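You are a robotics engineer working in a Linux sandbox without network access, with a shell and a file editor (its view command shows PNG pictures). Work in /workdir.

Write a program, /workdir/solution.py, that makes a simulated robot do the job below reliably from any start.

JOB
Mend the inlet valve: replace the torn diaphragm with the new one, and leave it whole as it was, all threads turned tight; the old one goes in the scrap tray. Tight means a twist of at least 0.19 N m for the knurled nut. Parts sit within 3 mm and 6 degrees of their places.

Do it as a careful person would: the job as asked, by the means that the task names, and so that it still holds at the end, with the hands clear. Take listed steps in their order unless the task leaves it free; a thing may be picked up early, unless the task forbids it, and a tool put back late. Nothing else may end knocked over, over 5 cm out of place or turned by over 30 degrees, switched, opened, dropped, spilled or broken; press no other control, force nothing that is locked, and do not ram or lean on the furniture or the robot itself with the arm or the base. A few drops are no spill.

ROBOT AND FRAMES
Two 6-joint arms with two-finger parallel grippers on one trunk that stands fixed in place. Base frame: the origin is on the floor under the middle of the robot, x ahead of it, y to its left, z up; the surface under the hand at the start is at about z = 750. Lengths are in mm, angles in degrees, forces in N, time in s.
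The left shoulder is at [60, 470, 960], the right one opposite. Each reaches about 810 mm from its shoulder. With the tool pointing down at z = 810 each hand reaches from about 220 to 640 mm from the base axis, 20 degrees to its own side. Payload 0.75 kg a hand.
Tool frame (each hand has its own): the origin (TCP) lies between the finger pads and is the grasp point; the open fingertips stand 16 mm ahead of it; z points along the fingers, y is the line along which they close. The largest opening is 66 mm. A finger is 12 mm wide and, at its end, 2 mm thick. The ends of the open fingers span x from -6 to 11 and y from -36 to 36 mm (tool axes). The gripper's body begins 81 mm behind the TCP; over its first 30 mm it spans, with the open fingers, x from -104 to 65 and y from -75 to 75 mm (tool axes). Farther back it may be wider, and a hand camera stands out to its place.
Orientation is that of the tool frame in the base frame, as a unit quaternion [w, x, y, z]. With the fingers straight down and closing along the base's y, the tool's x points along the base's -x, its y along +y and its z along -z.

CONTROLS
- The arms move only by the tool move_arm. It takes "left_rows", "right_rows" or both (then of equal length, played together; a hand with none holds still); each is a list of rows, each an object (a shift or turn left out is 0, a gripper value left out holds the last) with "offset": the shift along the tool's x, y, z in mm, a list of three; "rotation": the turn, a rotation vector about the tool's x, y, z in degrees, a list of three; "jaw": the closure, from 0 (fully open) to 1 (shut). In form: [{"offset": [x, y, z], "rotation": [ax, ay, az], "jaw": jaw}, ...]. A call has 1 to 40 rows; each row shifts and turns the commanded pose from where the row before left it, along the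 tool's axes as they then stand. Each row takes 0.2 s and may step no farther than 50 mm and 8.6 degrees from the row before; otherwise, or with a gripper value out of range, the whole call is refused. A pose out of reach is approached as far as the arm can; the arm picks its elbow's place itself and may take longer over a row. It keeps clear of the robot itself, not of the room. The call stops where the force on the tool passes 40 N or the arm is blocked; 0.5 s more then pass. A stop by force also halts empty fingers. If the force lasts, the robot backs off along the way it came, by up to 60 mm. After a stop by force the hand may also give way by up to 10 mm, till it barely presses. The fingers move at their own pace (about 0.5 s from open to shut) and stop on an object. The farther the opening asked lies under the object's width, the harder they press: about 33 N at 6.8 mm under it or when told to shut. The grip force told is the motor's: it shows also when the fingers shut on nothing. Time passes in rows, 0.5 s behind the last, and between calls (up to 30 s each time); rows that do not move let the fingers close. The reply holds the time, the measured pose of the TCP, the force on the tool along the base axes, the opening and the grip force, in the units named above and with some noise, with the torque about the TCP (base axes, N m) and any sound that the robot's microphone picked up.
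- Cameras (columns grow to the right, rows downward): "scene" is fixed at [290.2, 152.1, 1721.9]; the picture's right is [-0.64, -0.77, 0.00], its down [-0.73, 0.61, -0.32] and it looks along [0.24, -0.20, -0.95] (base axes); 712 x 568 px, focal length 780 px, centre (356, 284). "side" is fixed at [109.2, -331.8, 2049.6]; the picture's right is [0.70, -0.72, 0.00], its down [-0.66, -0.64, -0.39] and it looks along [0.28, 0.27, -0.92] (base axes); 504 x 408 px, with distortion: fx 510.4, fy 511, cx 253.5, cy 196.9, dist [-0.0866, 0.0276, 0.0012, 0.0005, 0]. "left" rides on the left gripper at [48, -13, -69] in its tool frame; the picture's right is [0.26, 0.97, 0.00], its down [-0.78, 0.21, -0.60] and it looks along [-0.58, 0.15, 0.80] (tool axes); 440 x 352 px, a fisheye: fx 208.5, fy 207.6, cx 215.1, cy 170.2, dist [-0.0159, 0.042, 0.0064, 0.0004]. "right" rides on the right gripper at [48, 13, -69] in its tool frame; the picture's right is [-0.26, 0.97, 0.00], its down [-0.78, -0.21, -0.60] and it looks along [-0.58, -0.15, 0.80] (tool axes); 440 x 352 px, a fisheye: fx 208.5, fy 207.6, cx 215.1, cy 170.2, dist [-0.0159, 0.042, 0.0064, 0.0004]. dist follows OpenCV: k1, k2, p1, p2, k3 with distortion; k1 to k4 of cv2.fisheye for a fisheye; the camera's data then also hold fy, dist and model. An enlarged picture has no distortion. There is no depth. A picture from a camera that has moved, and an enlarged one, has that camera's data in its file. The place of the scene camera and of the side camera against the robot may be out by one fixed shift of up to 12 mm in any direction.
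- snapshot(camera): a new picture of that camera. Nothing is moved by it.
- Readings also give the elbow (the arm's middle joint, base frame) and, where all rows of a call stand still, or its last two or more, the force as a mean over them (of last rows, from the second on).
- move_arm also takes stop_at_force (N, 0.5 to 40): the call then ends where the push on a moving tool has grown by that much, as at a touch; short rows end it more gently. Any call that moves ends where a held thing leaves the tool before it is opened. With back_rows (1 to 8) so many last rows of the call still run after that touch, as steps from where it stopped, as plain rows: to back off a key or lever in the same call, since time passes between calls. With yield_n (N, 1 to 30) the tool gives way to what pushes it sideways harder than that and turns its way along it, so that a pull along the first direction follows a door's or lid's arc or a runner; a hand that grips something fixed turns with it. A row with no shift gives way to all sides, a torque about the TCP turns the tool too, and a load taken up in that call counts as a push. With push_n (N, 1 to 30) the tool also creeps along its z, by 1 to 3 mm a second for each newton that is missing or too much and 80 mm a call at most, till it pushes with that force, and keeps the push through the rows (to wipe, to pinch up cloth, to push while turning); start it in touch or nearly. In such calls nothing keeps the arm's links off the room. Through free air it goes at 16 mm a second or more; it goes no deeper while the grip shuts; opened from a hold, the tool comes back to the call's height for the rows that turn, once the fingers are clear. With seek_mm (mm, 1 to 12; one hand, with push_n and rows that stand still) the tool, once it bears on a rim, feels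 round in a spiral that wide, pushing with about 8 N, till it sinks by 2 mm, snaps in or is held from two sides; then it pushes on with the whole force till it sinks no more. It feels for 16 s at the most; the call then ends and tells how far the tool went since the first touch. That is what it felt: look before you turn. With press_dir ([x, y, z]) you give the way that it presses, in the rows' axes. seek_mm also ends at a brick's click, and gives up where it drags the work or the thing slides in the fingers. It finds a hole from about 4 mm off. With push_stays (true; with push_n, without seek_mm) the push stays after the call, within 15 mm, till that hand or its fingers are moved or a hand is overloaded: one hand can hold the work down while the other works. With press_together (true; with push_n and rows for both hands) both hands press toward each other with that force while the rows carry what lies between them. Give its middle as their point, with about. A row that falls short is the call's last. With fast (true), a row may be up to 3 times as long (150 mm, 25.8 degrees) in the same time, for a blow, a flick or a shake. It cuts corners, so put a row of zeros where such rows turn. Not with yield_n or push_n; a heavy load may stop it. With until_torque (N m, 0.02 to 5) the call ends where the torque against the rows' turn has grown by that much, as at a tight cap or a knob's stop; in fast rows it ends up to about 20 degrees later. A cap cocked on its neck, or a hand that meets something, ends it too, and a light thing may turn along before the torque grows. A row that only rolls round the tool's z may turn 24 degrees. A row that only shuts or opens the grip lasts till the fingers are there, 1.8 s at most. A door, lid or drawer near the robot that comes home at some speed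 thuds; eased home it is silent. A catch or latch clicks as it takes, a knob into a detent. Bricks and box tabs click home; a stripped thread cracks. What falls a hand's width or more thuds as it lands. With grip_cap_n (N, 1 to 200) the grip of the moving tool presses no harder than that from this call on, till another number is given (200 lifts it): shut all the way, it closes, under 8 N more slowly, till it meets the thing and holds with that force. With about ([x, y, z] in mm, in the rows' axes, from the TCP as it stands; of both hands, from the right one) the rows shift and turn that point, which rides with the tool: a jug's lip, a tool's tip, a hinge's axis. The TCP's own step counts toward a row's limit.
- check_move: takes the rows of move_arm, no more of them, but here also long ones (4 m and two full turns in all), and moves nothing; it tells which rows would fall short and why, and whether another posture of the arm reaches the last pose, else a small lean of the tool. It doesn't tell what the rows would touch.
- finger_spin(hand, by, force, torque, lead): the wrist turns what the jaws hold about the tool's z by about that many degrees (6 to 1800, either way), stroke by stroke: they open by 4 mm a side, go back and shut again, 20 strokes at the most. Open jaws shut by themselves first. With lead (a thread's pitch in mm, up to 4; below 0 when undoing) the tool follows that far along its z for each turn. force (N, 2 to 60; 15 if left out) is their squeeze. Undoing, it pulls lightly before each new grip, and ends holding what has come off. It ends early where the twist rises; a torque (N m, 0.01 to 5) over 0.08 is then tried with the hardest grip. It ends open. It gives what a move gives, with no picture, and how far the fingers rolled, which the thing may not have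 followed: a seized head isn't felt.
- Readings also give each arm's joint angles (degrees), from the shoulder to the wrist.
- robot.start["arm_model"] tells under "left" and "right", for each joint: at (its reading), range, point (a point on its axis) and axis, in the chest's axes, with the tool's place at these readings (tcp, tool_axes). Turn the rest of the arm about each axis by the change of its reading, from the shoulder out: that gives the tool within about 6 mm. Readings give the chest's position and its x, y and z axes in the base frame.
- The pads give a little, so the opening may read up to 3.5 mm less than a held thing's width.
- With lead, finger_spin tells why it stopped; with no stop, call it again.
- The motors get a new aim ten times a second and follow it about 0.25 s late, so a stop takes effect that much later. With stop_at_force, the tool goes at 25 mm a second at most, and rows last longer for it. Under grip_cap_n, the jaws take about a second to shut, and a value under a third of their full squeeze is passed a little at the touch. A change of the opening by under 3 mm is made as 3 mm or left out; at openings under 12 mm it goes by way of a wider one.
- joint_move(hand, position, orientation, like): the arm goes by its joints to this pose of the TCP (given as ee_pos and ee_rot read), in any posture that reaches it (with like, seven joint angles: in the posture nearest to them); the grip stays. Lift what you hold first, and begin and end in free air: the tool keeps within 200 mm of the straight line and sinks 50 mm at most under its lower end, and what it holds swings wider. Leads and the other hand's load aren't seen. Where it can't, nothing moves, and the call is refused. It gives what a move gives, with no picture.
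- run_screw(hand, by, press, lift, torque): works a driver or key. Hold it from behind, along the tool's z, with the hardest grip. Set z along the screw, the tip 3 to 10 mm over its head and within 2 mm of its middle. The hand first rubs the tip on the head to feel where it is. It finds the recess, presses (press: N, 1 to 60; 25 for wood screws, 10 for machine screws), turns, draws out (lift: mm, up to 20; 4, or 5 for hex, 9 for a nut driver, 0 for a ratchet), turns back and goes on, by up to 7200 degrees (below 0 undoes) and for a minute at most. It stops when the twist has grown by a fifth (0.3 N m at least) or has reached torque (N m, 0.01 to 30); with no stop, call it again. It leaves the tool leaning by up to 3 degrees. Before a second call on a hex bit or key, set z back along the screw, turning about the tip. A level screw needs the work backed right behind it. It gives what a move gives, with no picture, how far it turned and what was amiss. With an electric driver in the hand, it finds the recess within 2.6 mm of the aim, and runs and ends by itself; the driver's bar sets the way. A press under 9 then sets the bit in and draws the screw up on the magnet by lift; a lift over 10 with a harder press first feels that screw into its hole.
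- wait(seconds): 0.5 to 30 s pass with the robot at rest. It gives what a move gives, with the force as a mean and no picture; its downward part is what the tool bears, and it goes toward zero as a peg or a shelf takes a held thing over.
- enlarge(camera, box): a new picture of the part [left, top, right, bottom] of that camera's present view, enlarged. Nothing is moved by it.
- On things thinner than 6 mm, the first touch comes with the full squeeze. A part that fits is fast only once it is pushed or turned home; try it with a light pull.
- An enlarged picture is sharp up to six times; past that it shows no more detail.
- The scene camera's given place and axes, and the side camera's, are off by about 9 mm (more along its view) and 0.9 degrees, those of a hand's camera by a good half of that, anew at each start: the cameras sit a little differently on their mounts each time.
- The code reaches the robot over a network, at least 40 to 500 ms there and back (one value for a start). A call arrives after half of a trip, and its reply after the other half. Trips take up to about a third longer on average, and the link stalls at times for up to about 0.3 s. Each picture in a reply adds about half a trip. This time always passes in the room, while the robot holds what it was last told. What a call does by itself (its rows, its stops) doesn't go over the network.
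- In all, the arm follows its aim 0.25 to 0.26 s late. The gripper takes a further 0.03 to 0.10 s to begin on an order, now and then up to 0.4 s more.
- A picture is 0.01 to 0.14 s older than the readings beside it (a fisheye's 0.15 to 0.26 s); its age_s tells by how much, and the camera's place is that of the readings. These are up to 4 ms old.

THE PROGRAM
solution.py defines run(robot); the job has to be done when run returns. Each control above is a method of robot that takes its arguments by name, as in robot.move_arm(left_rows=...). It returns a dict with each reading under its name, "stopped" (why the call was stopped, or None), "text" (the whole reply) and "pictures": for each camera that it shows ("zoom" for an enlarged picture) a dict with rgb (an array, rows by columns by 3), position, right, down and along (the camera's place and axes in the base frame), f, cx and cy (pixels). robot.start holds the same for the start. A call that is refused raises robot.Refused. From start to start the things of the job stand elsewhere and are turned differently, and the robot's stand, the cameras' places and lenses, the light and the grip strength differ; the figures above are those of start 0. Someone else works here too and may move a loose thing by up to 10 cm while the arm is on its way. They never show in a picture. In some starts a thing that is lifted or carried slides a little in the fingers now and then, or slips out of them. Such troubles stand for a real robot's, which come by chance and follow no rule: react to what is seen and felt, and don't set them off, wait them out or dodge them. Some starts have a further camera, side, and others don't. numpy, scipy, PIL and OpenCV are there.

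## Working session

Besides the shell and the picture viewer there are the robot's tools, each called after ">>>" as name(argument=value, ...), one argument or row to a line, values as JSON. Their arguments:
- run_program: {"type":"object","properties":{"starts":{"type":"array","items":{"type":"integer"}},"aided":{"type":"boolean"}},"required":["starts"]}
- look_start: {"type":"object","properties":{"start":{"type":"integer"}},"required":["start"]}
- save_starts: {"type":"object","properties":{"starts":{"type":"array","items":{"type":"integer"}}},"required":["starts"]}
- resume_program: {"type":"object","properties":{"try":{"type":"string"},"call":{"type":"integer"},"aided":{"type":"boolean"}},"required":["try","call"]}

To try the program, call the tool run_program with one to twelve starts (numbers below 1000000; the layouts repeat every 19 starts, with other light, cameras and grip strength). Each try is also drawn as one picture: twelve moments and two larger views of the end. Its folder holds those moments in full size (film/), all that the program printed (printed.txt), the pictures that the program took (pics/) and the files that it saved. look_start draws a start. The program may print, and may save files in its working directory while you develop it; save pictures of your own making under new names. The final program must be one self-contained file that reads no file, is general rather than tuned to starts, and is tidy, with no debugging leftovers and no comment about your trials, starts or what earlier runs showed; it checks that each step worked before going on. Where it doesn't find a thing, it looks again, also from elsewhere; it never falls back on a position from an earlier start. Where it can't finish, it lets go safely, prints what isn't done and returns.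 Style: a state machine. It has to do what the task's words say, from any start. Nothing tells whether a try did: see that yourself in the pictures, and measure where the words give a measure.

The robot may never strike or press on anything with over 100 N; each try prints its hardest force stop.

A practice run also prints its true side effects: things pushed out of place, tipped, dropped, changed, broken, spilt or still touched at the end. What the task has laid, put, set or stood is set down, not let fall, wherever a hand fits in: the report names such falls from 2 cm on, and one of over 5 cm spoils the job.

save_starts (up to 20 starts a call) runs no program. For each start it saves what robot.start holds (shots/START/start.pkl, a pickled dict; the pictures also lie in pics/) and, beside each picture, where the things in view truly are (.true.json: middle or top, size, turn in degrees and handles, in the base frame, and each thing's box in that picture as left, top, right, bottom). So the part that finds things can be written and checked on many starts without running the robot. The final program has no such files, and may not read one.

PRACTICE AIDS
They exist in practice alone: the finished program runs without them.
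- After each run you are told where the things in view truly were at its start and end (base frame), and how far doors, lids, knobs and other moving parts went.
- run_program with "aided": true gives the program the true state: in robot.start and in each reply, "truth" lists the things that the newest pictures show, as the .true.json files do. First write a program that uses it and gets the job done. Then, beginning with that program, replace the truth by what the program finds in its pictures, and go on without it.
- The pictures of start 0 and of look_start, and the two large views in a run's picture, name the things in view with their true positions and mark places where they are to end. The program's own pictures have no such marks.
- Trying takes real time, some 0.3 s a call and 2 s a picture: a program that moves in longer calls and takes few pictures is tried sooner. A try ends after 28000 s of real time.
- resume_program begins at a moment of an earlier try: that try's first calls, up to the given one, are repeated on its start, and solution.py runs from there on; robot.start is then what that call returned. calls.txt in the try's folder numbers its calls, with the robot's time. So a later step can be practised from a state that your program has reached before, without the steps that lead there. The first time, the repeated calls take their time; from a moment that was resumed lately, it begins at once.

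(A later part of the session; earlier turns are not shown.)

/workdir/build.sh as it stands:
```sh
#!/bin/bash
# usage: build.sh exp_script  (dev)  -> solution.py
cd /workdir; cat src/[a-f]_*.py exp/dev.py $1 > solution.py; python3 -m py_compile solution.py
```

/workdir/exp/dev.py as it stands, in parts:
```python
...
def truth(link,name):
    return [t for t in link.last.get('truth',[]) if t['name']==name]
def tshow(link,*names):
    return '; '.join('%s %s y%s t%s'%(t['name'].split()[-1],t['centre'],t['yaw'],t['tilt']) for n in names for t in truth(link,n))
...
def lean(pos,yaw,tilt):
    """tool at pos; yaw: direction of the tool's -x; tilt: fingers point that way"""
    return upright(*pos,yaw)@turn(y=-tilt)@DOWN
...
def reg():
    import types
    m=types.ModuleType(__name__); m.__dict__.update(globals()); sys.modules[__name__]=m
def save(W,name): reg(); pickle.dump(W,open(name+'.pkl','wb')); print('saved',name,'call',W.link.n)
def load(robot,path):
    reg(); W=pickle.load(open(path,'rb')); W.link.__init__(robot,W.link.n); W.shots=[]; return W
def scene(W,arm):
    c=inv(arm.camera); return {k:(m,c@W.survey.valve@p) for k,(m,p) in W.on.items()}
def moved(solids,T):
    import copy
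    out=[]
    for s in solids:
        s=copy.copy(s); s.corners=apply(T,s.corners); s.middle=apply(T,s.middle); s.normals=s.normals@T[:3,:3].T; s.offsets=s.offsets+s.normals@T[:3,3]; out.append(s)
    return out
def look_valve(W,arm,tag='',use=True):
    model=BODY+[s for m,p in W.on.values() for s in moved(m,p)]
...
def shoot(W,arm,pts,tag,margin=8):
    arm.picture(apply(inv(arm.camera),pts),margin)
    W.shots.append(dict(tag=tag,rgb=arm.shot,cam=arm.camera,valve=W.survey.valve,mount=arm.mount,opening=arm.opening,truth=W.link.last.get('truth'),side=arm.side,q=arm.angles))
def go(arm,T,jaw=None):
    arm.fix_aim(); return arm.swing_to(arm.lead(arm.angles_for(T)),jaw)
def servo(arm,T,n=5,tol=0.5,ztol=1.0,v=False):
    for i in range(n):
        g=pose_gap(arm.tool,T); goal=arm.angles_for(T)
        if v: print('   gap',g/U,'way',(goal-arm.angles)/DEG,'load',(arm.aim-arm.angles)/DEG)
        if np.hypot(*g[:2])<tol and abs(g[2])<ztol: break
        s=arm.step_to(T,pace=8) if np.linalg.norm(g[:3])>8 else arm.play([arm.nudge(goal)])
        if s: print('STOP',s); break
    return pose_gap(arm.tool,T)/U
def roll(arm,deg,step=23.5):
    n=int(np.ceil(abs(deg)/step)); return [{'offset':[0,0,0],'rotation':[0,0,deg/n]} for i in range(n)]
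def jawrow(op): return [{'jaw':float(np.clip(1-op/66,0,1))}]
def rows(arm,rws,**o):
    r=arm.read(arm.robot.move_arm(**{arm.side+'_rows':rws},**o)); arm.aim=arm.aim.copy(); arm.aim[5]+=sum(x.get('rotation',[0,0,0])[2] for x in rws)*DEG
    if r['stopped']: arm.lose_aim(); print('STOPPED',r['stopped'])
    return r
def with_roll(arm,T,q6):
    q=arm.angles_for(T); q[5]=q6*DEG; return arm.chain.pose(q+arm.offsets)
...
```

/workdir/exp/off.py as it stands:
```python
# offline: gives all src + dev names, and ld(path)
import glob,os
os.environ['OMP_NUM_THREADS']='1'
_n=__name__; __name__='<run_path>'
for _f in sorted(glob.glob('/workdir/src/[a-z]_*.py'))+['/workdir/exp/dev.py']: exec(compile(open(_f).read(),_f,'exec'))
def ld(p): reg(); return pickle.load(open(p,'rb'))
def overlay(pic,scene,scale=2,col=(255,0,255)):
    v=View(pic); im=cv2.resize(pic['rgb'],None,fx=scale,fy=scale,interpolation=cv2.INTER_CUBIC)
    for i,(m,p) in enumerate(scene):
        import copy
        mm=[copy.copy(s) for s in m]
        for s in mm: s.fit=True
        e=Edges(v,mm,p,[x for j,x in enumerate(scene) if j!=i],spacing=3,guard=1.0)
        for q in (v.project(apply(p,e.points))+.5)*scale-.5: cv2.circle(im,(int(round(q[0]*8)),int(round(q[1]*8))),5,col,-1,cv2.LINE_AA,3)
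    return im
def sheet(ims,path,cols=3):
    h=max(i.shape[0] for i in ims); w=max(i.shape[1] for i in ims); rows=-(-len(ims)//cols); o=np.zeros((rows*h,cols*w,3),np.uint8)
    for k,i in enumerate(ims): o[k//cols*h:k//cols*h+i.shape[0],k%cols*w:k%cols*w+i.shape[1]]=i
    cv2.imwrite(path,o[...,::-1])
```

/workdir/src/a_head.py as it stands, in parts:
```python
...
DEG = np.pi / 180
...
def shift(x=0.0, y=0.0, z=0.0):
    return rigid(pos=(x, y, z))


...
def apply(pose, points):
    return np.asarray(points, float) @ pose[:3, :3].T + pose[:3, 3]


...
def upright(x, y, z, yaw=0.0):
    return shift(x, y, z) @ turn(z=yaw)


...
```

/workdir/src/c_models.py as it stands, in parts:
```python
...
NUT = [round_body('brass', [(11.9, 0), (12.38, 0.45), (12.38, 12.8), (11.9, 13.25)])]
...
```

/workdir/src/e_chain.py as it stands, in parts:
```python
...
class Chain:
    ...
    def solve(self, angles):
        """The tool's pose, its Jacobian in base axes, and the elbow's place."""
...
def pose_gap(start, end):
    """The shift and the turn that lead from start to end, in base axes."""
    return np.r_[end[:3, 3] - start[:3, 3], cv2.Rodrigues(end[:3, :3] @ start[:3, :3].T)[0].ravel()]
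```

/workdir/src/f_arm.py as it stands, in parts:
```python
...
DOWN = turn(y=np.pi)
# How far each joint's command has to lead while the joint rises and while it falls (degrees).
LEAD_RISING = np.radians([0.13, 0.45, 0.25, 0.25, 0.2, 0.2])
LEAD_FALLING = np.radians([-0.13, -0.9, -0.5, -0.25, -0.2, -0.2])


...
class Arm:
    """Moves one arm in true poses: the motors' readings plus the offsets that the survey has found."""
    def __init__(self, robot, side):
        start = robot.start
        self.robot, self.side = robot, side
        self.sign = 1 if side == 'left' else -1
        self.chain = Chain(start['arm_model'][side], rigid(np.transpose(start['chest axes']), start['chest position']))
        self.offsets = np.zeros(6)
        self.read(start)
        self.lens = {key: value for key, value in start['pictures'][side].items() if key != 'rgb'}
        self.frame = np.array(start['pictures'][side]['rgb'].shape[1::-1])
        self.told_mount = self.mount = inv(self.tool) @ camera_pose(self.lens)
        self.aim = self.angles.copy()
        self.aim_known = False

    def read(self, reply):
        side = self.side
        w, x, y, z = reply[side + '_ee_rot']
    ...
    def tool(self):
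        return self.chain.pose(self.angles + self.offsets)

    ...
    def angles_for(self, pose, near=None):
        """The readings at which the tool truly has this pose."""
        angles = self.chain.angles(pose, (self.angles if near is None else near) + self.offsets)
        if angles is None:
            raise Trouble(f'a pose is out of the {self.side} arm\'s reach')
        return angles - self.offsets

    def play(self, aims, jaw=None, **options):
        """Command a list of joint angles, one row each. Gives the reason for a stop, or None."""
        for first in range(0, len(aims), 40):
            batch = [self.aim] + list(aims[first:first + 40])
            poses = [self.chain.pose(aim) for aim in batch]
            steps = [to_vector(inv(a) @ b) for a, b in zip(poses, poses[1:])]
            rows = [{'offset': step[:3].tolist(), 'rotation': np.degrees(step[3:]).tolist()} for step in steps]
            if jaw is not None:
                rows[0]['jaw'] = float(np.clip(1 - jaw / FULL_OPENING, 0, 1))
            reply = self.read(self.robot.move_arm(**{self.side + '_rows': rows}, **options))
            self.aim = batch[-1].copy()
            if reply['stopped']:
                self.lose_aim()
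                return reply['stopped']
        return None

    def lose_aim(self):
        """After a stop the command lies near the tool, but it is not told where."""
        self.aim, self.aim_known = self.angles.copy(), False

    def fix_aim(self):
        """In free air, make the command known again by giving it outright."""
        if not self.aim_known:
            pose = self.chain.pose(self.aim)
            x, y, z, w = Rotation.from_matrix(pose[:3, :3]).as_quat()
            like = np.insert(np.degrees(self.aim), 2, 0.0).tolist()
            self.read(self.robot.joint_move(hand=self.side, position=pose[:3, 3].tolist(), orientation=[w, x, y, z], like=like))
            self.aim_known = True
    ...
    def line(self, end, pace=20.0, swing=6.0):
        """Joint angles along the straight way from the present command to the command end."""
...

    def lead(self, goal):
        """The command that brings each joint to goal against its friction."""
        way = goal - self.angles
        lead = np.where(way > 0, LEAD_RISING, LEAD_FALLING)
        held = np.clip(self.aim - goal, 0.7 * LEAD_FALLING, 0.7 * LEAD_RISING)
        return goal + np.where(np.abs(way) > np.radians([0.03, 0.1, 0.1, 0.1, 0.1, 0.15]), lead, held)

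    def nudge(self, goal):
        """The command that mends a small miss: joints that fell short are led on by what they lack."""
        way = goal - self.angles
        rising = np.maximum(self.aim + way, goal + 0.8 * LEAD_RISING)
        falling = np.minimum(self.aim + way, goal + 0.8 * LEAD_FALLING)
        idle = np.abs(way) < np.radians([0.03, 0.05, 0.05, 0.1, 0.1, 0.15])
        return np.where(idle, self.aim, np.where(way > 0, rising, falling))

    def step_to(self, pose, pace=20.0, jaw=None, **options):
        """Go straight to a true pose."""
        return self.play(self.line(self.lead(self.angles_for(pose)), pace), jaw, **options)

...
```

>>> resume_program(
  try="008_start4",
  call=59,
  aided=true,
)

```text
start 4: the program ran to its end; ended at 266 s after 155 calls; force stops 0; side effects: none; picture: runs/009_start4/film.png
truly, at the start (base frame, mm): inlet valve body middle [428.0, -96.0, 816.0], turned -89.0 degrees; new diaphragm middle [411.0, -233.0, 770.0], turned -100.0 degrees; valve bonnet middle [428.0, -96.0, 832.0], turned -89.0 degrees; spacer ring middle [428.0, -96.0, 819.0], turned -89.0 degrees; solenoid coil middle [416.0, -96.0, 839.0], turned -89.0 degrees; yoke plate middle [428.0, -96.0, 857.0], turned -89.0 degrees; coil plug middle [393.0, -97.0, 842.0], turned -89.0 degrees; knurled nut middle [427.0, -58.0, 869.0], turned -89.0 degrees; knurled nut middle [429.0, -134.0, 869.0], turned -89.0 degrees; inlet scrap top [435.0, 186.0, 763.0], turned -100.0 degrees; scrap tray middle [435.0, 186.0, 770.0], turned -100.0 degrees; inlet valve parts board middle [456.0, -36.0, 754.0], turned -100.0 degrees
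truly, at the end (base frame, mm): inlet valve body middle [423.0, -98.0, 816.0], turned -92.0 degrees; new diaphragm middle [411.0, -233.0, 770.0], turned -100.0 degrees; valve bonnet middle [423.0, -98.0, 832.0], turned -92.0 degrees; spacer ring middle [423.0, -98.0, 819.0], turned -93.0 degrees; solenoid coil middle [411.0, -98.0, 839.0], turned -93.0 degrees; yoke plate middle [423.0, -98.0, 858.0], turned -92.0 degrees; coil plug middle [388.0, -97.0, 842.0], turned -93.0 degrees; knurled nut middle [425.0, -60.0, 869.0], turned -92.0 degrees; knurled nut middle [422.0, -136.0, 872.0], turned 40.0 degrees; inlet scrap top [435.0, 186.0, 763.0], turned -100.0 degrees; inlet valve parts board middle [456.0, -36.0, 754.0], turned -100.0 degrees; scrap tray middle [435.0, 186.0, 770.0], turned -100.0 degrees; teal napkin middle [619.0, -506.0, 769.0], its own corners [[691.0, -514.0, 752.0], [665.0, -587.0, 751.0], [624.0, -536.0, 799.0], [642.0, -422.0, 751.0]], 26% lying open; green shorts middle [702.0, 478.0, 781.0], its own corners (two of the hem, then the upper outer ends) [[743.0, 525.0, 751.0], [636.0, 505.0, 751.0], [624.0, 494.0, 784.0], [699.0, 584.0, 752.0]], the middle of its top edge [622.0, 444.0, 807.0], 22% lying open; inlet valve leaflet middle [758.0, 107.0, 883.0], turned -96.0 degrees
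0, -98.0, 816.0] y-92.0 t0
look s8 share 0.69 n 571 miss [ 0.79 -4.27  0.84  0.11  0.35 -2.51]
servo [ -7.11  40.72   6.78   1.35  -2.58 -36.45]
 grip 0.0 0.0 25.8 F [10.7 10.1 -1.5] M [-0.19  0.18 -0.34] moved [-0.01  0.17 -0.23] lag 37.09020436186944
look e8 share 0.73 n 335 miss [ 1.43 -1.2   0.14  0.54 -0.28 -0.9 ]
  nut [425.0, -60.0, 869.0] y-92.0 t0; nut [422.0, -136.0, 872.0] y22.0 t0; body [423.0, -98.0, 816.0] y-92.0 t0
look s9 share 0.71 n 500 miss [ 0.17  0.76  0.46  0.75  0.18 -1.36]
servo [ -9.04  41.82   8.33   1.44  -2.41 -36.32]
 grip 0.0 0.0 25.9 F [ 9.8  8.8 -3.3] M [-0.13  0.   -0.31] moved [-0.13  0.19  0.15] lag 37.12173611944736
look e9 share 0.82 n 411 miss [ 0.18  0.41  0.06  0.68 -0.05 -0.95]
  nut [425.0, -60.0, 869.0] y-92.0 t0; nut [422.0, -136.0, 872.0] y40.0 t0; body [423.0, -98.0, 816.0] y-92.0 t0
look s10 share 0.72 n 518 miss [-0.14  0.94 -0.21  0.76 -0.02 -1.1 ]
servo [ -8.57  43.86   7.36   1.57  -2.56 -36.26]
 grip 0.0 0.0 25.8 F [ 2.6  3.6 -4.9] M [ 0.26 -0.14 -0.4 ] moved [ 0.28 -0.11 -0.01] lag 37.122931197485926
look e10 share 0.85 n 429 miss [ 0.02  0.49 -0.08  0.68  0.03 -0.76]
  nut [425.0, -60.0, 869.0] y-92.0 t0; nut [422.0, -136.0, 872.0] y40.0 t0; body [423.0, -98.0, 816.0] y-92.0 t0
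look s11 share 0.75 n 542 miss [ 0.12  1.65 -0.31  0.58  0.   -1.11]
servo [ -7.36  42.85   7.38   1.23  -3.   -36.13]
 grip 0.0 0.0 25.7 F [ 7.1  7.3 -3.4] M [-0.06 -0.1  -0.33] moved [ 0.61  0.35 -0.01] lag 37.110483681386114
look e11 share 0.85 n 412 miss [-0.06 -0.34  0.02  0.56  0.02 -0.46]
  nut [425.0, -60.0, 869.0] y-92.0 t0; nut [422.0, -136.0, 872.0] y40.0 t0; body [423.0, -98.0, 816.0] y-92.0 t0
look s12 share 0.78 n 551 miss [-0.43  0.96 -0.34  0.53 -0.02 -0.83]
servo [ -9.16  42.52   7.96   0.98  -2.62 -36.39]
 grip 0.0 0.0 26.0 F [ 7.   6.2 -3.8] M [-0.05  0.13 -0.39] moved [-0.33 -1.2   0.19] lag 37.063922160815586
look e12 share 0.87 n 437 miss [-0.06  0.03 -0.11  0.46  0.02 -0.25]
  nut [425.0, -60.0, 869.0] y-92.0 t0; nut [422.0, -136.0, 872.0] y40.0 t0; body [423.0, -98.0, 816.0] y-92.0 t0
look s13 share 0.78 n 560 miss [-0.44  0.67 -0.34  0.4  -0.03 -0.5 ]
servo [ -9.    43.64   7.37   1.14  -2.74 -36.5 ]
 grip 0.0 0.0 25.5 F [11.8 10.1 -2.1] M [-0.18  0.19 -0.35] moved [ 0.03 -1.29 -0.65] lag 37.107486802585385
look e13 share 0.87 n 426 miss [ 0.18  0.02  0.03  0.37  0.02 -0.12]
  nut [425.0, -60.0, 869.0] y-92.0 t0; nut [422.0, -136.0, 872.0] y40.0 t0; body [423.0, -98.0, 816.0] y-92.0 t0
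saved end call 214
```

```bash
cd /workdir && head -62 runs/009_start4/printed.txt | cut -c1-200
```

```text
axis sign 0.9988246088688838
look s0 share 0.82 n 699 miss [ 0.39  0.59 -0.26  0.09  0.03 -0.37]
   gap [-0.8   0.24  1.71  0.27  0.1  -0.33] way [-0.03 -0.27  0.13  0.28  0.04  0.21] load [-0.16 -1.1  -0.65  0.05  0.41  0.21]
   gap [ 1.36  1.71  4.26  0.56 -0.4   0.12] way [-0.02 -0.33 -0.29  0.15 -0.05 -0.19] load [-0.16 -1.43 -0.09  0.35  0.32  0.02]
   gap [ 2.77  1.51  4.17  0.4  -0.91  0.07] way [ 0.04 -0.33 -0.27 -0.34 -0.34  0.08] load [-0.1  -1.76 -0.67  0.01  0.03 -0.08]
   gap [ 0.74  0.56  2.91  0.2  -0.29 -0.19] way [ 0.01 -0.26 -0.14 -0.06  0.05  0.22] load [ 0.11 -2.02 -0.81 -0.26 -0.11  0.06]
   gap [-0.46 -0.42  0.76 -0.08 -0.01 -0.15] way [ 0.03 -0.14  0.09 -0.07  0.1   0.2 ] load [ 0.13 -2.16 -0.72 -0.27 -0.06  0.36]
servo [0.75 1.19 0.96 0.15 0.15 0.41]
 grip 24.1 24.1 33.6 F [ 9.7  9.7 -0.4] M [ 0.04 -0.18 -0.02] moved [-1.79  1.56  0.88] lag -0.6763671063444354
look e0 share 0.77 n 295 miss [ 0.2  -0.83  0.38  0.11 -0.02  0.01]
  nut [427.0, -58.0, 869.0] y-89.0 t0; nut [429.0, -134.0, 869.0] y177.0 t0; body [428.0, -96.0, 816.0] y-89.0 t0
look s1 share 0.80 n 671 miss [ 0.29 -0.1  -0.08 -0.02 -0.05 -0.12]
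   gap [ 1.39 -0.23  0.3   0.08  0.24 -0.25] way [-0.22  0.23 -0.46  0.24  0.35 -0.05] load [-0.14 -1.83 -0.37 -0.01  0.16  0.3 ]
   gap [ 1.97  1.33  7.44  0.71 -0.82  0.47] way [-0.03 -0.8  -0.12 -0.04 -0.16 -0.48] load [-0.17 -0.44 -0.52  0.16  0.   -0.12]
   gap [ 1.22  0.3   7.11  0.32 -0.84 -0.09] way [ 0.06 -0.85  0.03 -0.35 -0.02  0.27] load [-0.08 -1.57 -0.49 -0.15 -0.18  0.11]
   gap [-0.26 -0.72  4.09  0.09 -0.11 -0.04] way [-0.04 -0.51  0.06 -0.01  0.31  0.01] load [ 0.07 -2.07 -0.47 -0.21  0.15  0.17]
   gap [ 0.91  1.08  0.9   0.29 -0.06  0.05] way [-0.05  0.04 -0.26  0.18 -0.02 -0.15] load [-0.15 -2.03 -0.06 -0.02  0.14  0.01]
servo [ 1.32  1.78  0.95  0.25 -0.38  0.02]
 grip 24.1 24.1 32.5 F [ 6.3  5.9 -0.2] M [ 0.06 -0.11 -0.09] moved [-1.87  1.62  0.89] lag -0.6489987950202698
look e1 share 0.81 n 267 miss [ 0.23 -0.45  0.34  0.16 -0.08 -0.13]
  nut [427.0, -58.0, 869.0] y-89.0 t0; nut [428.0, -134.0, 870.0] y85.0 t0; body [427.0, -96.0, 816.0] y-89.0 t0
look s2 share 0.81 n 684 miss [ 0.77 -0.32 -0.42 -0.02 -0.06 -0.73]
servo [-0.04  0.08 -0.14  0.16  0.17 -0.07]
 grip 24.1 23.8 32.6 F [ 5.4  4.7 -0.7] M [-0.08  0.24 -0.08] moved [-0.04  0.26  0.73] lag -0.7698605742944735
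look e2 share 0.88 n 309 miss [-0.36  0.45  0.65  0.28 -0.01  0.2 ]
  nut [427.0, -58.0, 869.0] y-89.0 t0; nut [428.0, -134.0, 871.0] y-6.0 t0; body [428.0, -96.0, 816.0] y-89.0 t0
look s3 share 0.82 n 685 miss [ 0.25 -0.28 -0.3   0.05 -0.07  0.13]
servo [ 0.14  0.2   4.44  0.28 -0.28  0.1 ]
 grip 23.5 23.5 32.6 F [-11.1 -10.8   3.2] M [-0.09 -0.25  0.01] moved [-0.1  -0.05  0.28] lag -0.6260152681546567
look e3 share 0.85 n 321 miss [-0.07  0.49 -0.08  0.14  0.03  0.09]
  nut [427.0, -58.0, 869.0] y-89.0 t0; nut [428.0, -134.0, 872.0] y-99.0 t0; body [428.0, -96.0, 816.0] y-89.0 t0
look s4 share 0.83 n 670 miss [ 0.11  0.36 -0.53  0.01 -0.06 -0.1 ]
servo [ 1.9   1.89  9.81  0.87 -0.79 -0.15]
STOPPED stopped in row 5 (right hand): the held thing left the tool; the commanded pose is now the measured one
 grip 29.7 0.0 22.7 F [-3.4 -3.5 -1.1] M [ 0.23 -0.19  0.03] moved [ 14.28 -15.05   2.98] lag 0.0
look e4 share 0.30 n 139 miss [0. 0. 0. 0. 0. 0.]
  nut [425.0, -60.0, 869.0] y-92.0 t0; nut [422.0, -136.0, 872.0] y-49.0 t0; body [423.0, -98.0, 816.0] y-92.0 t0
look s5 share 0.44 n 178 miss [0. 0. 0. 0. 0. 0.]
servo [  -9.15   38.95    2.37   -1.45   -2.03 -131.48]
 grip 0.0 0.0 25.6 F [ 8.6  7.  -2.2] M [-0.07  0.17 -0.4 ] moved [-1.14 -0.31 -1.61] lag 37.10011491691613
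look e5 share 0.42 n 175 miss [0. 0. 0. 0. 0. 0.]
  nut [425.0, -60.0, 869.0] y-92.0 t0; nut [422.0, -136.0, 872.0] y-31.0 t0; body [423.0, -98.0, 816.0] y-92.0 t0
look s6 share 0.20 n 140 miss [0. 0. 0. 0. 0. 0.]
servo [ -6.61  39.45   5.52   1.06  -2.04 -36.38]
 grip 0.0 0.0 26.1 F [ 5.   4.6 -2.1] M [-0.24  0.14 -0.34] moved [-0.02 -0.24  0.23] lag 37.07748801691134
look e6 share 0.42 n 184 miss [0. 0. 0. 0. 0. 0.]
  nut [425.0, -60.0, 869.0] y-92.0 t0; nut [422.0, -136.0, 872.0] y-6.0 t0; body [423.0, -98.0, 816.0] y-92.0 t0
look s7 share 0.56 n 406 miss [0. 0. 0. 0. 0. 0.]
servo [ -6.15  39.22   4.59   0.87  -2.22 -36.27]
 grip 0.0 0.0 25.8 F [ 7.9  6.9 -1.8] M [-0.1   0.23 -0.34] moved [-0.02  0.08  0.02] lag 37.107674748879354
look e7 share 0.46 n 198 miss [0. 0. 0. 0. 0. 0.]
  nut [425.0, -60.0, 869.0] y-92.0 t0; nut [422.0, -136.0, 872.0] y14.0 t0; body [423.0, -98.0, 816.0] y-92.0 t0
look s8 share 0.69 n 571 miss [ 0.79 -4.27  0.84  0.11  0.35 -2.51]
servo [ -7.11  40.72   6.78   1.35  -2.58 -36.45]
 grip 0.0 0.0 25.8 F [10.7 10.1 -1.5] M [-0.19  0.18 -0.34] moved [-0.01  0.17 -0.23] lag 37.09020436186944
look e8 share 0.73 n 335 miss [ 1.43 -1.2   0.14  0.54 -0.28 -0.9 ]
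  nut [425.0, -60.0, 869.0] y-92.0 t0; nut [422.0, -136.0, 872.0] y22.0 t0; body [423.0, -98.0, 816.0] y-92.0 t0
look s9 share 0.71 n 500 miss [ 0.17  0.76  0.46  0.75  0.18 -1.36]
servo [ -9.04  41.82   8.33   1.44  -2.41 -36.32]
 grip 0.0 0.0 25.9 F [ 9.8  8.8 -3.3] M [-0.13  0.   -0.31] moved [-0.13  0.19  0.15] lag 37.12173611944736
look e9 share 0.82 n 411 miss [ 0.18  0.41  0.06  0.68 -0.05 -0.95]
  nut [425.0, -60.0, 869.0] y-92.0 t0; nut [422.0, -136.0, 872.0] y40.0 t0; body [423.0, -98.0, 816.0] y-92.0 t0
```

```bash
cd /workdir && python3 - <<'E'
p='src/f_arm.py'; s=open(p).read()
s=s.replace('''# How far each joint's command has to lead while the joint rises and while it falls (degrees).
LEAD_RISING = np.radians([0.13, 0.45, 0.25, 0.25, 0.2, 0.2])
LEAD_FALLING = np.radians([-0.13, -0.9, -0.5, -0.25, -0.2, -0.2])
''','''# How far each joint's command leads it against friction, and how quickly its sag under weight is learnt.
FRICTION = np.radians([0.14, 0.75, 0.36, 0.22, 0.2, 0.2])
SAG_GAIN = np.array([0.1, 0.7, 0.6, 0.2, 0.2, 0.1])
STIRRED = np.radians([0.04, 0.06, 0.06, 0.1, 0.1, 0.15])
''')
s=s.replace('''        self.aim_known = False

    def read''','''        self.aim_known = False
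        self.sag, self.friction = np.radians([0, -0.6, -0.2, 0, 0, 0]), FRICTION.copy()

    def read''')
s=s.replace('''    def play(self, aims, jaw=None, **options):
        """Command a list of joint angles, one row each. Gives the reason for a stop, or None."""
        for first''','''    def play(self, aims, jaw=None, free=True, **options):
        """Command a list of joint angles, one row each. Gives the reason for a stop, or None."""
        before, trend = self.angles, aims[-1] - ([self.aim] + list(aims))[max(len(aims) - 4, 0)]
        for first''')
s=s.replace('''                return reply['stopped']
        return None
''','''                return reply['stopped']
        if free and self.aim_known:
            self.learn(self.angles - before, trend)
        return None

    def learn(self, went, trend):
        """A joint that has just moved in free air shows the lead it needs; one that stuck shows a bound."""
        way = np.sign(went)
        moved = (np.abs(went) > STIRRED) & (went * trend > 0)
        load = self.aim - self.angles - self.sag
        error = np.where(moved, load - way * self.friction, load - np.clip(load, -self.friction, self.friction))
        self.sag = self.sag + SAG_GAIN * error
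        self.friction = np.clip(self.friction + 0.12 * error * np.where(moved, way, np.sign(load)), 0.5 * FRICTION, 1.8 * FRICTION)
''')
a=s.index('    def lead('); b=s.index('    def step_to')
s=s[:a]+'''    def lead(self, goal):
        """The command that brings each joint to goal against its friction and its sag."""
        way = goal - self.angles
        held = np.clip(self.aim - goal - self.sag, -0.7 * self.friction, 0.7 * self.friction)
        return goal + self.sag + np.where(np.abs(way) > STIRRED, np.sign(way) * self.friction, held)

'''+s[b:]
open(p,'w').write(s)
p='exp/dev.py'; s=open(p).read()
s=s.replace("s=arm.step_to(T,pace=8) if np.linalg.norm(g[:3])>8 else arm.play([arm.nudge(goal)])","s=arm.step_to(T,pace=8)")
s=s.replace("'load',(arm.aim-arm.angles)/DEG)","'load',(arm.aim-arm.angles)/DEG,'sag',arm.sag[1:3]/DEG,arm.friction[1:3]/DEG)")
s=s.replace("W.shots=[]; return W\ndef scene","""W.shots=[]
    for a in W.arms.values():
        if not hasattr(a,'sag'): a.sag,a.friction=np.radians([0,-.6,-.2,0,0,0]),FRICTION.copy()
    return W
LOG=[]
_play=Arm.play
def _logged(self,aims,jaw=None,**o):
    q0,a0=self.angles,self.aim; r=_play(self,aims,jaw,**o); LOG.append((self.side,q0,a0,self.angles,self.aim,self.force,self.moment,len(aims),self.aim_known,self.reply['t'])); return r
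Arm.play=_logged
def scene""")
s=s.replace("def save(W,name): reg();","def save(W,name): W.log=LOG; reg();")
open(p,'w').write(s)
E
cat > exp/e3.py <<'E'

def run(robot):
    W=load(robot,'/workdir/runs/008_start4/atnut.pkl'); L,R=W.arms['left'],W.arms['right']
    try:
        z=122.5; p=apply(W.survey.valve,[38,0,z+25]); servo(R,lean(p,0,0),n=2)
        rows(R,roll(R,135-R.aim[5]/DEG))
        for k in range(14):
            look_valve(W,R,'s%d'%k); V=W.survey.valve; p=apply(V,[38,0,z])
            g=servo(R,with_roll(R,lean(p,0,0),135),v=k<3,n=6); print('servo',g,W.link.n)
            if abs(g[2])>2.5: break
            r=rows(R,jawrow(0)); a=R.tool; op=R.opening
            r=rows(R,roll(R,-270)); print(' grip',op,R.opening,r['right_grip_force'],'F',R.force,'M',R.moment,'moved',pose_gap(a,R.tool)[:3],'lag',(R.aim-R.angles)[5]/DEG)
            if r['stopped']: break
            rows(R,jawrow(38)); look_valve(W,R,'e%d'%k); print(' ',tshow(W.link,'knurled nut','inlet valve body'))
            n=[t for t in truth(W.link,'knurled nut') if t['centre'][1]<-110]
            if n: z=122.5+n[0]['centre'][2]-869; W.on['nutR']=(NUT,shift(38,0,102.3+z-122.5))
            if z>132 or n[0]['tilt']>2: break
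            rows(R,roll(R,270))
    finally:
        save(W,'end')
E
./build.sh exp/e3.py
```

```text
(no output)
```

>>> resume_program(
  try="008_start4",
  call=59,
  aided=true,
)

```text
start 4: the program ran to its end; ended at 266 s after 151 calls; force stops 0; side effects: none; picture: runs/010_start4/film.png
truly, at the start (base frame, mm): inlet valve body middle [428.0, -96.0, 816.0], turned -89.0 degrees; new diaphragm middle [411.0, -233.0, 770.0], turned -100.0 degrees; valve bonnet middle [428.0, -96.0, 832.0], turned -89.0 degrees; spacer ring middle [428.0, -96.0, 819.0], turned -89.0 degrees; solenoid coil middle [416.0, -96.0, 839.0], turned -89.0 degrees; yoke plate middle [428.0, -96.0, 857.0], turned -89.0 degrees; coil plug middle [393.0, -97.0, 842.0], turned -89.0 degrees; knurled nut middle [427.0, -58.0, 869.0], turned -89.0 degrees; knurled nut middle [429.0, -134.0, 869.0], turned -89.0 degrees; inlet scrap top [435.0, 186.0, 763.0], turned -100.0 degrees; scrap tray middle [435.0, 186.0, 770.0], turned -100.0 degrees; inlet valve parts board middle [456.0, -36.0, 754.0], turned -100.0 degrees
truly, at the end (base frame, mm): inlet valve body middle [428.0, -96.0, 816.0], turned -89.0 degrees; new diaphragm middle [411.0, -233.0, 770.0], turned -100.0 degrees; valve bonnet middle [428.0, -96.0, 832.0], turned -89.0 degrees; spacer ring middle [428.0, -96.0, 819.0], turned -88.0 degrees; solenoid coil middle [417.0, -96.0, 839.0], turned -88.0 degrees; yoke plate middle [428.0, -96.0, 858.0], turned -88.0 degrees; coil plug middle [393.0, -97.0, 842.0], turned -88.0 degrees; knurled nut middle [427.0, -58.0, 869.0], turned -88.0 degrees; knurled nut middle [429.0, -134.0, 875.0], turned 77.0 degrees; inlet scrap top [435.0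, 186.0, 763.0], turned -100.0 degrees; inlet valve parts board middle [456.0, -36.0, 754.0], turned -100.0 degrees; scrap tray middle [435.0, 186.0, 770.0], turned -100.0 degrees; inlet valve leaflet middle [758.0, 107.0, 883.0], turned -96.0 degrees; green shorts middle [702.0, 478.0, 781.0], its own corners (two of the hem, then the upper outer ends) [[743.0, 525.0, 751.0], [636.0, 505.0, 751.0], [624.0, 494.0, 784.0], [699.0, 584.0, 752.0]], the middle of its top edge [622.0, 444.0, 807.0], 22% lying open; teal napkin middle [619.0, -506.0, 769.0], its own corners [[691.0, -514.0, 752.0], [665.0, -587.0, 751.0], [624.0, -536.0, 799.0], [642.0, -422.0, 751.0]], 26% lying open
[428.0, -96.0, 816.0] y-89.0 t0
look s8 share 0.82 n 695 miss [ 0.6  -0.19 -0.32 -0.11 -0.05 -0.12]
servo [ 0.08 -0.06  0.34 -0.15 -0.12  0.09] 149
 grip 23.8 23.8 32.9 F [ 1.6  1.8 -3.8] M [ 0.09 -0.24  0.06] moved [0.12 0.74 2.  ] lag -0.23806592460683096
look e8 share 0.90 n 322 miss [-0.43  0.25  0.24  0.01  0.04  0.25]
  nut [427.0, -58.0, 869.0] y-88.0 t0; nut [429.0, -134.0, 875.0] y168.0 t0; body [428.0, -96.0, 816.0] y-89.0 t0
look s9 share 0.82 n 666 miss [ 0.39 -0.01 -0.06 -0.06 -0.12 -0.6 ]
servo [-0.01  0.95  1.42  0.12 -0.04 -0.08] 161
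 grip 23.8 23.8 32.9 F [5.8 6.7 0.1] M [ 0.22 -0.26  0.04] moved [-0.96  1.21  0.48] lag -0.5026758591555128
look e9 share 0.82 n 342 miss [ 0.06 -0.26  0.26 -0.01  0.05  0.38]
  nut [427.0, -58.0, 869.0] y-88.0 t0; nut [429.0, -134.0, 875.0] y78.0 t0; body [428.0, -96.0, 816.0] y-89.0 t0
look s10 share 0.84 n 687 miss [ 0.06  0.55 -0.15  0.05 -0.05  0.01]
servo [-0.16  0.03 -0.61 -0.05 -0.05 -0.07] 173
 grip 23.5 23.5 32.5 F [3.7 2.4 0.2] M [-0.13  0.15  0.  ] moved [0.2  0.35 1.32] lag -0.1308709388670173
look e10 share 0.90 n 322 miss [ 0.06 -0.6   0.19 -0.01 -0.06  0.37]
  nut [427.0, -58.0, 869.0] y-88.0 t0; nut [429.0, -134.0, 875.0] y-12.0 t0; body [428.0, -96.0, 816.0] y-89.0 t0
look s11 share 0.83 n 671 miss [ 0.22  0.22  0.02  0.01 -0.07  0.23]
servo [-0.13 -0.29  0.33 -0.24 -0.05 -0.07] 181
 grip 23.8 23.8 33.2 F [7.5 7.4 0.9] M [ 0.02 -0.12  0.01] moved [-0.24 -0.44  0.14] lag -0.43774026071247746
look e11 share 0.88 n 298 miss [ 0.03 -0.01  0.23 -0.01  0.03  0.15]
  nut [427.0, -58.0, 869.0] y-88.0 t0; nut [429.0, -134.0, 875.0] y-102.0 t0; body [428.0, -96.0, 816.0] y-89.0 t0
look s12 share 0.82 n 692 miss [ 0.18  0.27 -0.29 -0.05 -0.05 -0.53]
servo [-0.51  0.03 -0.06  0.1   0.21 -0.12] 193
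 grip 23.5 23.5 32.9 F [1.9 1.5 0. ] M [ 0.29 -0.16 -0.01] moved [-0.36 -0.47 -0.1 ] lag -0.5404685856421594
look e12 share 0.89 n 318 miss [ 0.08 -0.3   0.24  0.01  0.05  0.32]
  nut [427.0, -58.0, 869.0] y-88.0 t0; nut [429.0, -134.0, 875.0] y167.0 t0; body [428.0, -96.0, 816.0] y-89.0 t0
look s13 share 0.82 n 675 miss [-0.12  0.34 -0.04  0.04 -0.03 -0.09]
servo [ 0.57 -0.    0.73  0.04 -0.03  0.17] 205
 grip 23.8 23.8 32.9 F [7.8 7.3 0.8] M [-0.19  0.15  0.01] moved [-0.1  -0.29  0.68] lag -0.32498107198962256
look e13 share 0.92 n 307 miss [ 0.27 -0.36  0.32 -0.   -0.04  0.32]
  nut [427.0, -58.0, 869.0] y-88.0 t0; nut [429.0, -134.0, 875.0] y77.0 t0; body [428.0, -96.0, 816.0] y-89.0 t0
saved end call 210
```

```bash
cd /workdir && grep -v '^look' runs/010_start4/printed.txt | head -48 | sed 's/nut \[427.0, -58.0, 869.0\]//; s/; body.*//' | cut -c1-200; cat > /tmp/a.py <<'E'
exec(open('/workdir/exp/off.py').read())
W=ld('runs/010_start4/end.pkl'); R=W.arms['right']
X=[];Y=[]
for side,q0,a0,q,a,F,M,n,known,t in W.log:
    J=R.chain.solve(q)[1].copy(); J[:3]/=1000; X.append(a-q); Y.append(J.T@np.r_[F,M])
X=np.array(X);Y=np.array(Y)
for j in range(6):
    A=np.c_[X[:,j],np.ones(len(X))]; c=np.linalg.lstsq(A,Y[:,j],rcond=None)[0]; print(j,'kp %.1f zero at %.2f deg res %.3f'%(-c[0],-c[1]/c[0]/DEG,np.std(A@c-Y[:,j])))
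ss=[s for s in W.shots if s['tag'] in('s12','e12','s13')]
sheet([cv2.resize(s['rgb']['rgb'],None,fx=1,fy=1) for s in ss],'/tmp/o.png')
E
python3 /tmp/a.py
```

```text
   gap [ -0.21  -1.97 -27.14  -0.48   0.15  -0.37] way [-0.05  1.66  2.56 -0.26 -3.79  0.39] load [-0.12 -1.72 -0.52 -0.09  0.23  0.39] sag [-1.31 -0.16] [0.87 0.35]
   gap [0.   0.7  0.54 0.11 0.05 0.07] way [ 0.01  0.03 -0.16  0.12  0.09 -0.1 ] load [-0.12 -0.41  0.04 -0.1  -0.12  0.11] sag [-1.29 -0.25] [0.87 0.33]
   gap [ 0.79 -0.25  0.47 -0.18 -0.17 -0.01] way [ 0.02  0.05 -0.18 -0.26  0.13  0.12] load [-0.08 -0.63 -0.77 -0.06  0.01  0.24] sag [-1.29 -0.36] [0.87 0.36]
   gap [-0.21  0.99  0.36  0.19  0.12 -0.08] way [ 0.01  0.05 -0.16  0.23  0.07  0.01] load [-0.09 -0.63 -0.88  0.03  0.3   0.13] sag [-1.29 -0.46] [0.87 0.37]
   gap [-0.32 -0.67 -0.71 -0.14  0.14  0.19] way [-0.03  0.05  0.06 -0.01  0.09 -0.22] load [-0.13 -0.63 -0.77  0.13  0.27 -0.1 ] sag [-1.29 -0.42] [0.87 0.37]
   gap [ 0.7   0.05  0.35 -0.11 -0.16  0.29] way [ 0.03  0.05 -0.16 -0.2   0.07 -0.2 ] load [-0.07 -0.63 -0.22 -0.11  0.25 -0.31] sag [-1.29 -0.52] [0.87 0.35]
servo [-0.45 -0.87 -2.16 -0.17 -0.03 -0.16] 69
 grip 24.1 23.8 33.4 F [-5.1 -3.7 -0.1] M [-0.48  0.13  0.04] moved [ 0.83 -1.23  0.51] lag -0.339818593477379
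   y-88.0 t0; nut [429.0, -134.0, 869.0] y176.0 t0
   gap [-2.18 -2.   -3.03 -0.29  0.49 -0.59] way [-0.05  0.    0.6   0.12 -0.05  0.51] load [-0.14 -0.67 -0.37 -0.04  0.21  0.35] sag [-1.29 -0.29] [0.87 0.3 ]
   gap [ 0.14  0.32  0.03  0.1  -0.03  0.28] way [-0.01 -0.   -0.    0.06 -0.08 -0.3 ] load [-0.14 -0.68  0.01  0.18  0.11 -0.13] sag [-1.29 -0.29] [0.87 0.3 ]
servo [ 0.14  0.32  0.03  0.1  -0.03  0.28] 76
 grip 24.1 24.1 32.8 F [3.3 5.  6.2] M [ 0.   -0.13 -0.03] moved [-1.34  1.2   0.87] lag -0.5256150480520564
   y-88.0 t0; nut [429.0, -134.0, 870.0] y85.0 t0
   gap [ 1.89  1.21  2.63  0.12 -0.44  0.23] way [ 0.04 -0.02 -0.49 -0.22  0.11 -0.12] load [-0.12 -0.61 -0.45 -0.08  0.14  0.05] sag [-1.29 -0.29] [0.87 0.3 ]
   gap [ 0.5   1.77  1.77  0.34 -0.15  0.18] way [ 0.05 -0.05 -0.28  0.15 -0.01 -0.18] load [-0.05 -0.73 -0.87 -0.02  0.24 -0.11] sag [-1.29 -0.46] [0.87 0.33]
   gap [ 0.42  0.2   0.   -0.02 -0.23 -0.09] way [ 0.05 -0.02  0.03 -0.18 -0.17  0.2 ] load [ 0.13 -0.7  -0.76 -0.03  0.02  0.1 ] sag [-1.29 -0.44] [0.87 0.33]
servo [ 0.42  0.2   0.   -0.02 -0.23 -0.09] 84
 grip 23.8 23.8 33.1 F [3.2 1.9 3.2] M [-0.33  0.27 -0.05] moved [ 0.84 -0.38  0.7 ] lag -1.015779453407524
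   y-88.0 t0; nut [429.0, -134.0, 871.0] y-8.0 t0
servo [-0.24 -0.13  0.95 -0.05  0.09 -0.11] 94
 grip 23.8 23.8 33.0 F [-10.3  -8.7   0.1] M [ 0.13 -0.26 -0.03] moved [-0.12  0.04  0.52] lag -0.6221834673204443
   y-88.0 t0; nut [429.0, -134.0, 872.0] y-99.0 t0
servo [ 0.28  0.14  0.69  0.17 -0.15 -0.19] 105
 grip 23.8 23.8 33.0 F [0.3 1.2 7.7] M [ 0.02  0.06 -0.06] moved [-0.18  0.33  0.38] lag -0.844459225784291
   y-88.0 t0; nut [429.0, -134.0, 872.0] y170.0 t0
servo [-0.19  0.4  -0.23  0.01 -0.11  0.  ] 116
 grip 23.8 23.8 33.1 F [0.7 0.  6.5] M [ 0.02 -0.14 -0.08] moved [-0.49  0.81  0.33] lag -0.5796016309291914
   y-88.0 t0; nut [429.0, -134.0, 873.0] y79.0 t0
servo [-1.27 -1.11 -2.26 -0.15  0.06  0.04] 128
 grip 23.8 23.8 33.1 F [ 8.2  7.2 -0.2] M [-0.08  0.3  -0.04] moved [ 1.15 -1.4   0.7 ] lag -0.6717608150383033
   y-88.0 t0; nut [429.0, -134.0, 874.0] y-12.0 t0
servo [ 0.46  0.68  1.14  0.07  0.04 -0.19] 140
 grip 23.8 23.8 32.5 F [3.8 3.8 0. ] M [-0.04 -0.23 -0.04] moved [-0.53  0.51  0.61] lag -0.46322050833712014
   y-88.0 t0; nut [429.0, -134.0, 875.0] y-102.0 t0
servo [ 0.08 -0.06  0.34 -0.15 -0.12  0.09] 149
 grip 23.8 23.8 32.9 F [ 1.6  1.8 -3.8] M [ 0.09 -0.24  0.06] moved [0.12 0.74 2.  ] lag -0.23806592460683096
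   y-88.0 t0; nut [429.0, -134.0, 875.0] y168.0 t0
servo [-0.01  0.95  1.42  0.12 -0.04 -0.08] 161
 grip 23.8 23.8 32.9 F [5.8 6.7 0.1] M [ 0.22 -0.26  0.04] moved [-0.96  1.21  0.48] lag -0.5026758591555128
   y-88.0 t0; nut [429.0, -134.0, 875.0] y78.0 t0
servo [-0.16  0.03 -0.61 -0.05 -0.05 -0.07] 173
 grip 23.5 23.5 32.5 F [3.7 2.4 0.2] M [-0.13  0.15  0.  ] moved [0.2  0.35 1.32] lag -0.1308709388670173
   y-88.0 t0; nut [429.0, -134.0, 875.0] y-12.0 t0
servo [-0.13 -0.29  0.33 -0.24 -0.05 -0.07] 181
 grip 23.8 23.8 33.2 F [7.5 7.4 0.9] M [ 0.02 -0.12  0.01] moved [-0.24 -0.44  0.14] lag -0.43774026071247746
   y-88.0 t0; nut [429.0, -134.0, 875.0] y-102.0 t0
servo [-0.51  0.03 -0.06  0.1   0.21 -0.12] 193
0 kp 44.4 zero at 0.02 deg res 0.277
1 kp 33.8 zero at -0.21 deg res 1.071
2 kp 328.6 zero at -0.46 deg res 1.620
3 kp 17.3 zero at -0.03 deg res 0.123
4 kp -98.9 zero at 0.49 deg res 1.733
5 kp 0.9 zero at -0.44 deg res 0.036
```

View /tmp/o.png

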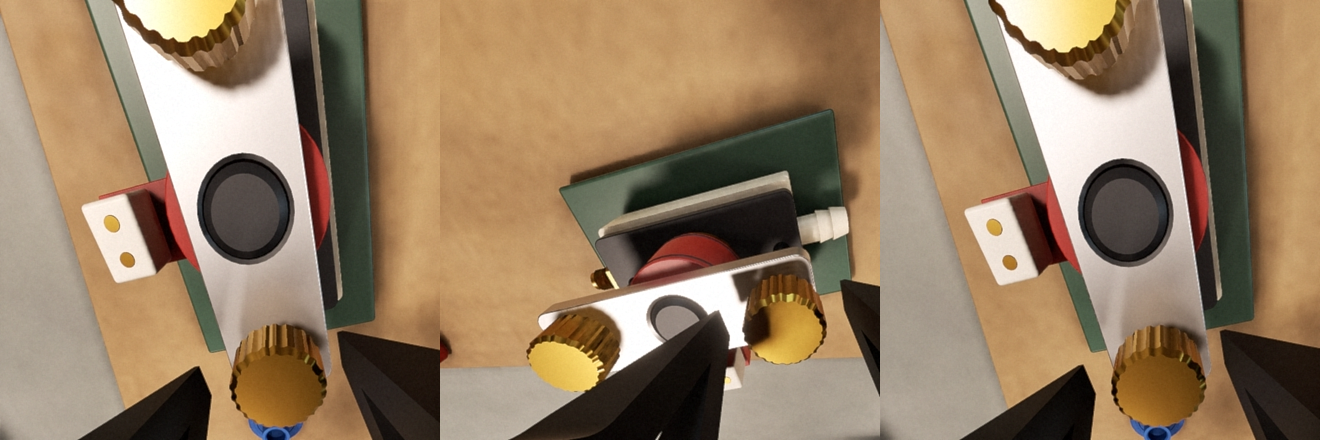

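```bash
cd /workdir
cat >> exp/dev.py <<'E'
def still(arm,n=2): return arm.play([arm.aim]*n,free=False)
def rise(arm,dz,pace=6,**o):
    T=shift(z=dz)@arm.tool; return arm.play(arm.line(arm.lead(arm.angles_for(T)),pace),**o)
def grip(arm,cap=200):
    r=rows(arm,jawrow(0),grip_cap_n=cap); print(' grip',arm.opening,r[arm.side+'_grip_force']); return arm.opening
def around(T,r=30,h=(0,30)): return apply(T,[[x,y,z] for x in(-r,r) for y in(-r,r) for z in h])
def carry(arm,T,zsafe=935):
    a=arm.tool.copy()
    if a[2,3]<zsafe-3: rise(arm,zsafe-a[2,3],pace=12)
    b=T.copy(); b[2,3]=zsafe; go(arm,b)
def setdown(arm,T,opening,more=4):
    carry(arm,T); servo(arm,shift(z=12)@T,n=2,tol=1.5,ztol=3)
    arm.step_to(shift(z=-more)@T,pace=4,free=False); print(' down at',(arm.tool[:3,3]-T[:3,3]),arm.force)
    arm.play([arm.lead(arm.angles)],free=False); rows(arm,jawrow(opening)); print(' open at',(arm.tool[:3,3]-T[:3,3])); rise(arm,45)
def undo(W,R,x,key,strokes=9):
    p=apply(W.survey.valve,[x,0,150]); go(R,with_roll(R,lean(p,0,0),135),jaw=38)
    for k in range(strokes):
        up=min(6,k*.745); W.on[key]=(NUT,shift(x,0,102.3+up))
        look_valve(W,R,'s%d'%k); p=apply(W.survey.valve,[x,0,122.5+up]); g=servo(R,with_roll(R,lean(p,0,0),135),n=6,tol=.8,ztol=1.5)
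        if abs(g[2])>2.8: print('servo',g)
        rows(R,jawrow(0)+roll(R,-270))
        if k<strokes-1: rows(R,jawrow(38)+roll(R,270))
E
cat > exp/e4.py <<'E'

def run(robot):
    W=load(robot,'/workdir/runs/010_start4/end.pkl'); L,R=W.arms['left'],W.arms['right']
    try:
        rows(R,roll(R,135)); look_valve(W,R,'a'); p=apply(W.survey.valve,[38,0,128.5]); print(servo(R,with_roll(R,lean(p,0,0),0)))
        grip(R); rise(R,25); print('lifted',R.opening,R.force); del W.on['nutR']; shoot(W,R,around(R.tool,35,(-10,60)),'nut in hand')
        setdown(R,lean((495,-215,759+20),0,0),40); shoot(W,R,around(upright(495,-215,759)),'nut down'); print(tshow(W.link,'knurled nut'))
        rise(R,120,pace=20); undo(W,R,-38,'nutL'); rise(R,25); print('lifted',R.opening,R.force); del W.on['nutL']
        setdown(R,lean((495,-260,759+20),0,0),40); shoot(W,R,around(upright(495,-260,759)),'nut down'); print(tshow(W.link,'knurled nut'))
        rise(R,120,pace=20)
        for yaw,tilt,back in((0,0,20),(-90,0,0),(45,15,30)):
            V=W.survey.valve; go(R,lean(apply(V,[0,0,150])-[back,0,0],yaw*DEG,tilt*DEG)); look_valve(W,R,'yoke'); shoot(W,R,around(V,50,(90,115)),'yoke')
        save(W,'yoke')
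    finally:
        save(W,'end')
E
./build.sh exp/e4.py
```

```text
(no output)
```

>>> resume_program(
  try="010_start4",
  call=210,
  aided=true,
)

```text
start 4: the program crashed; ended at 301 s after 16 calls; force stops 1, the hardest at 53 N; side effects: inlet nut1 is still touched; picture: runs/011_start4/film.png
truly, at the start (base frame, mm): inlet valve body middle [428.0, -96.0, 816.0], turned -89.0 degrees; new diaphragm middle [411.0, -233.0, 770.0], turned -100.0 degrees; valve bonnet middle [428.0, -96.0, 832.0], turned -89.0 degrees; spacer ring middle [428.0, -96.0, 819.0], turned -89.0 degrees; solenoid coil middle [416.0, -96.0, 839.0], turned -89.0 degrees; yoke plate middle [428.0, -96.0, 857.0], turned -89.0 degrees; coil plug middle [393.0, -97.0, 842.0], turned -89.0 degrees; knurled nut middle [427.0, -58.0, 869.0], turned -89.0 degrees; knurled nut middle [429.0, -134.0, 869.0], turned -89.0 degrees; inlet scrap top [435.0, 186.0, 763.0], turned -100.0 degrees; scrap tray middle [435.0, 186.0, 770.0], turned -100.0 degrees; inlet valve parts board middle [456.0, -36.0, 754.0], turned -100.0 degrees
truly, at the end (base frame, mm): inlet valve body middle [390.0, -142.0, 816.0], turned -81.0 degrees; new diaphragm middle [410.0, -234.0, 770.0], turned -98.0 degrees; valve bonnet middle [390.0, -142.0, 832.0], turned -81.0 degrees; spacer ring middle [390.0, -142.0, 819.0], turned -81.0 degrees; solenoid coil middle [379.0, -144.0, 839.0], turned -81.0 degrees; yoke plate middle [390.0, -142.0, 858.0], turned -81.0 degrees; coil plug middle [356.0, -147.0, 842.0], turned -81.0 degrees; knurled nut middle [385.0, -105.0, 869.0], turned -81.0 degrees; knurled nut middle [597.0, -172.0, 780.0], turned -147.0 degrees; inlet scrap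 top [435.0, 186.0, 763.0], turned -100.0 degrees; inlet valve parts board middle [456.0, -36.0, 754.0], turned -100.0 degrees; inlet valve leaflet middle [758.0, 107.0, 883.0], turned -96.0 degrees; teal napkin middle [619.0, -506.0, 769.0], its own corners [[691.0, -514.0, 752.0], [665.0, -587.0, 751.0], [624.0, -536.0, 799.0], [642.0, -422.0, 751.0]], 26% lying open; scrap tray middle [435.0, 186.0, 770.0], turned -100.0 degrees; green shorts middle [702.0, 478.0, 781.0], its own corners (two of the hem, then the upper outer ends) [[743.0, 525.0, 751.0], [636.0, 505.0, 751.0], [624.0, 494.0, 784.0], [699.0, 584.0, 752.0]], the middle of its top edge [622.0, 444.0, 807.0], 22% lying open
look a share 0.82 n 366 miss [ 0.02  0.27  0.05  0.11  0.01 -0.05]
[  4.38   7.33   3.86   1.33  -1.15 115.32]
 grip 23.8 32.7
lifted 23.8 [ -3.4  -0.7 -13.8]
STOP stopped in row 24 (right hand): the force on the tool passed its limit at 53 N (the readings are from after the stop); the commanded pose is now the measured one
 down at [96.93 44.23 14.03] [-18.2 -10.1   1.9]
saved end call 226
Traceback (most recent call last):
  File "solution.py", line 826, in run
    setdown(R,lean((495,-215,759+20),0,0),40); shoot(W,R,around(upright(495,-215,759)),'nut down'); print(tshow(W.link,'knurled nut'))
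    ~~~~~~~^^^^^^^^^^^^^^^^^^^^^^^^^^^^^^^^^^
  File "solution.py", line 811, in setdown
    arm.play([arm.lead(arm.angles)],free=False); rows(arm,jawrow(opening)); print(' open at',(arm.tool[:3,3]-T[:3,3])); rise(arm,45)
    ~~~~~~~~^^^^^^^^^^^^^^^^^^^^^^^^^^^^^^^^^^^
  File "solution.py", line 734, in _logged
    q0,a0=self.angles,self.aim; r=_play(self,aims,jaw,**o); LOG.append((self.side,q0,a0,self.angles,self.aim,self.force,self.moment,len(aims),self.aim_known,self.reply['t'])); return r
                                  ~~~~~^^^^^^^^^^^^^^^^^^^
  File "solution.py", line 532, in play
    reply = self.read(self.robot.move_arm(**{self.side + '_rows': rows}, **options))
                      ~~~~~~~~~~~~~~~~~~~^^^^^^^^^^^^^^^^^^^^^^^^^^^^^^^^^^^^^^^^^^
  File "solution.py", line 711, in f
    s.n+=1; s.last=getattr(s.r,k)(**kw); return s.last
                   ~~~~~~~~~~~~~~^^^^^^
Refused: row 1 steps farther than a row can; nothing moved
```

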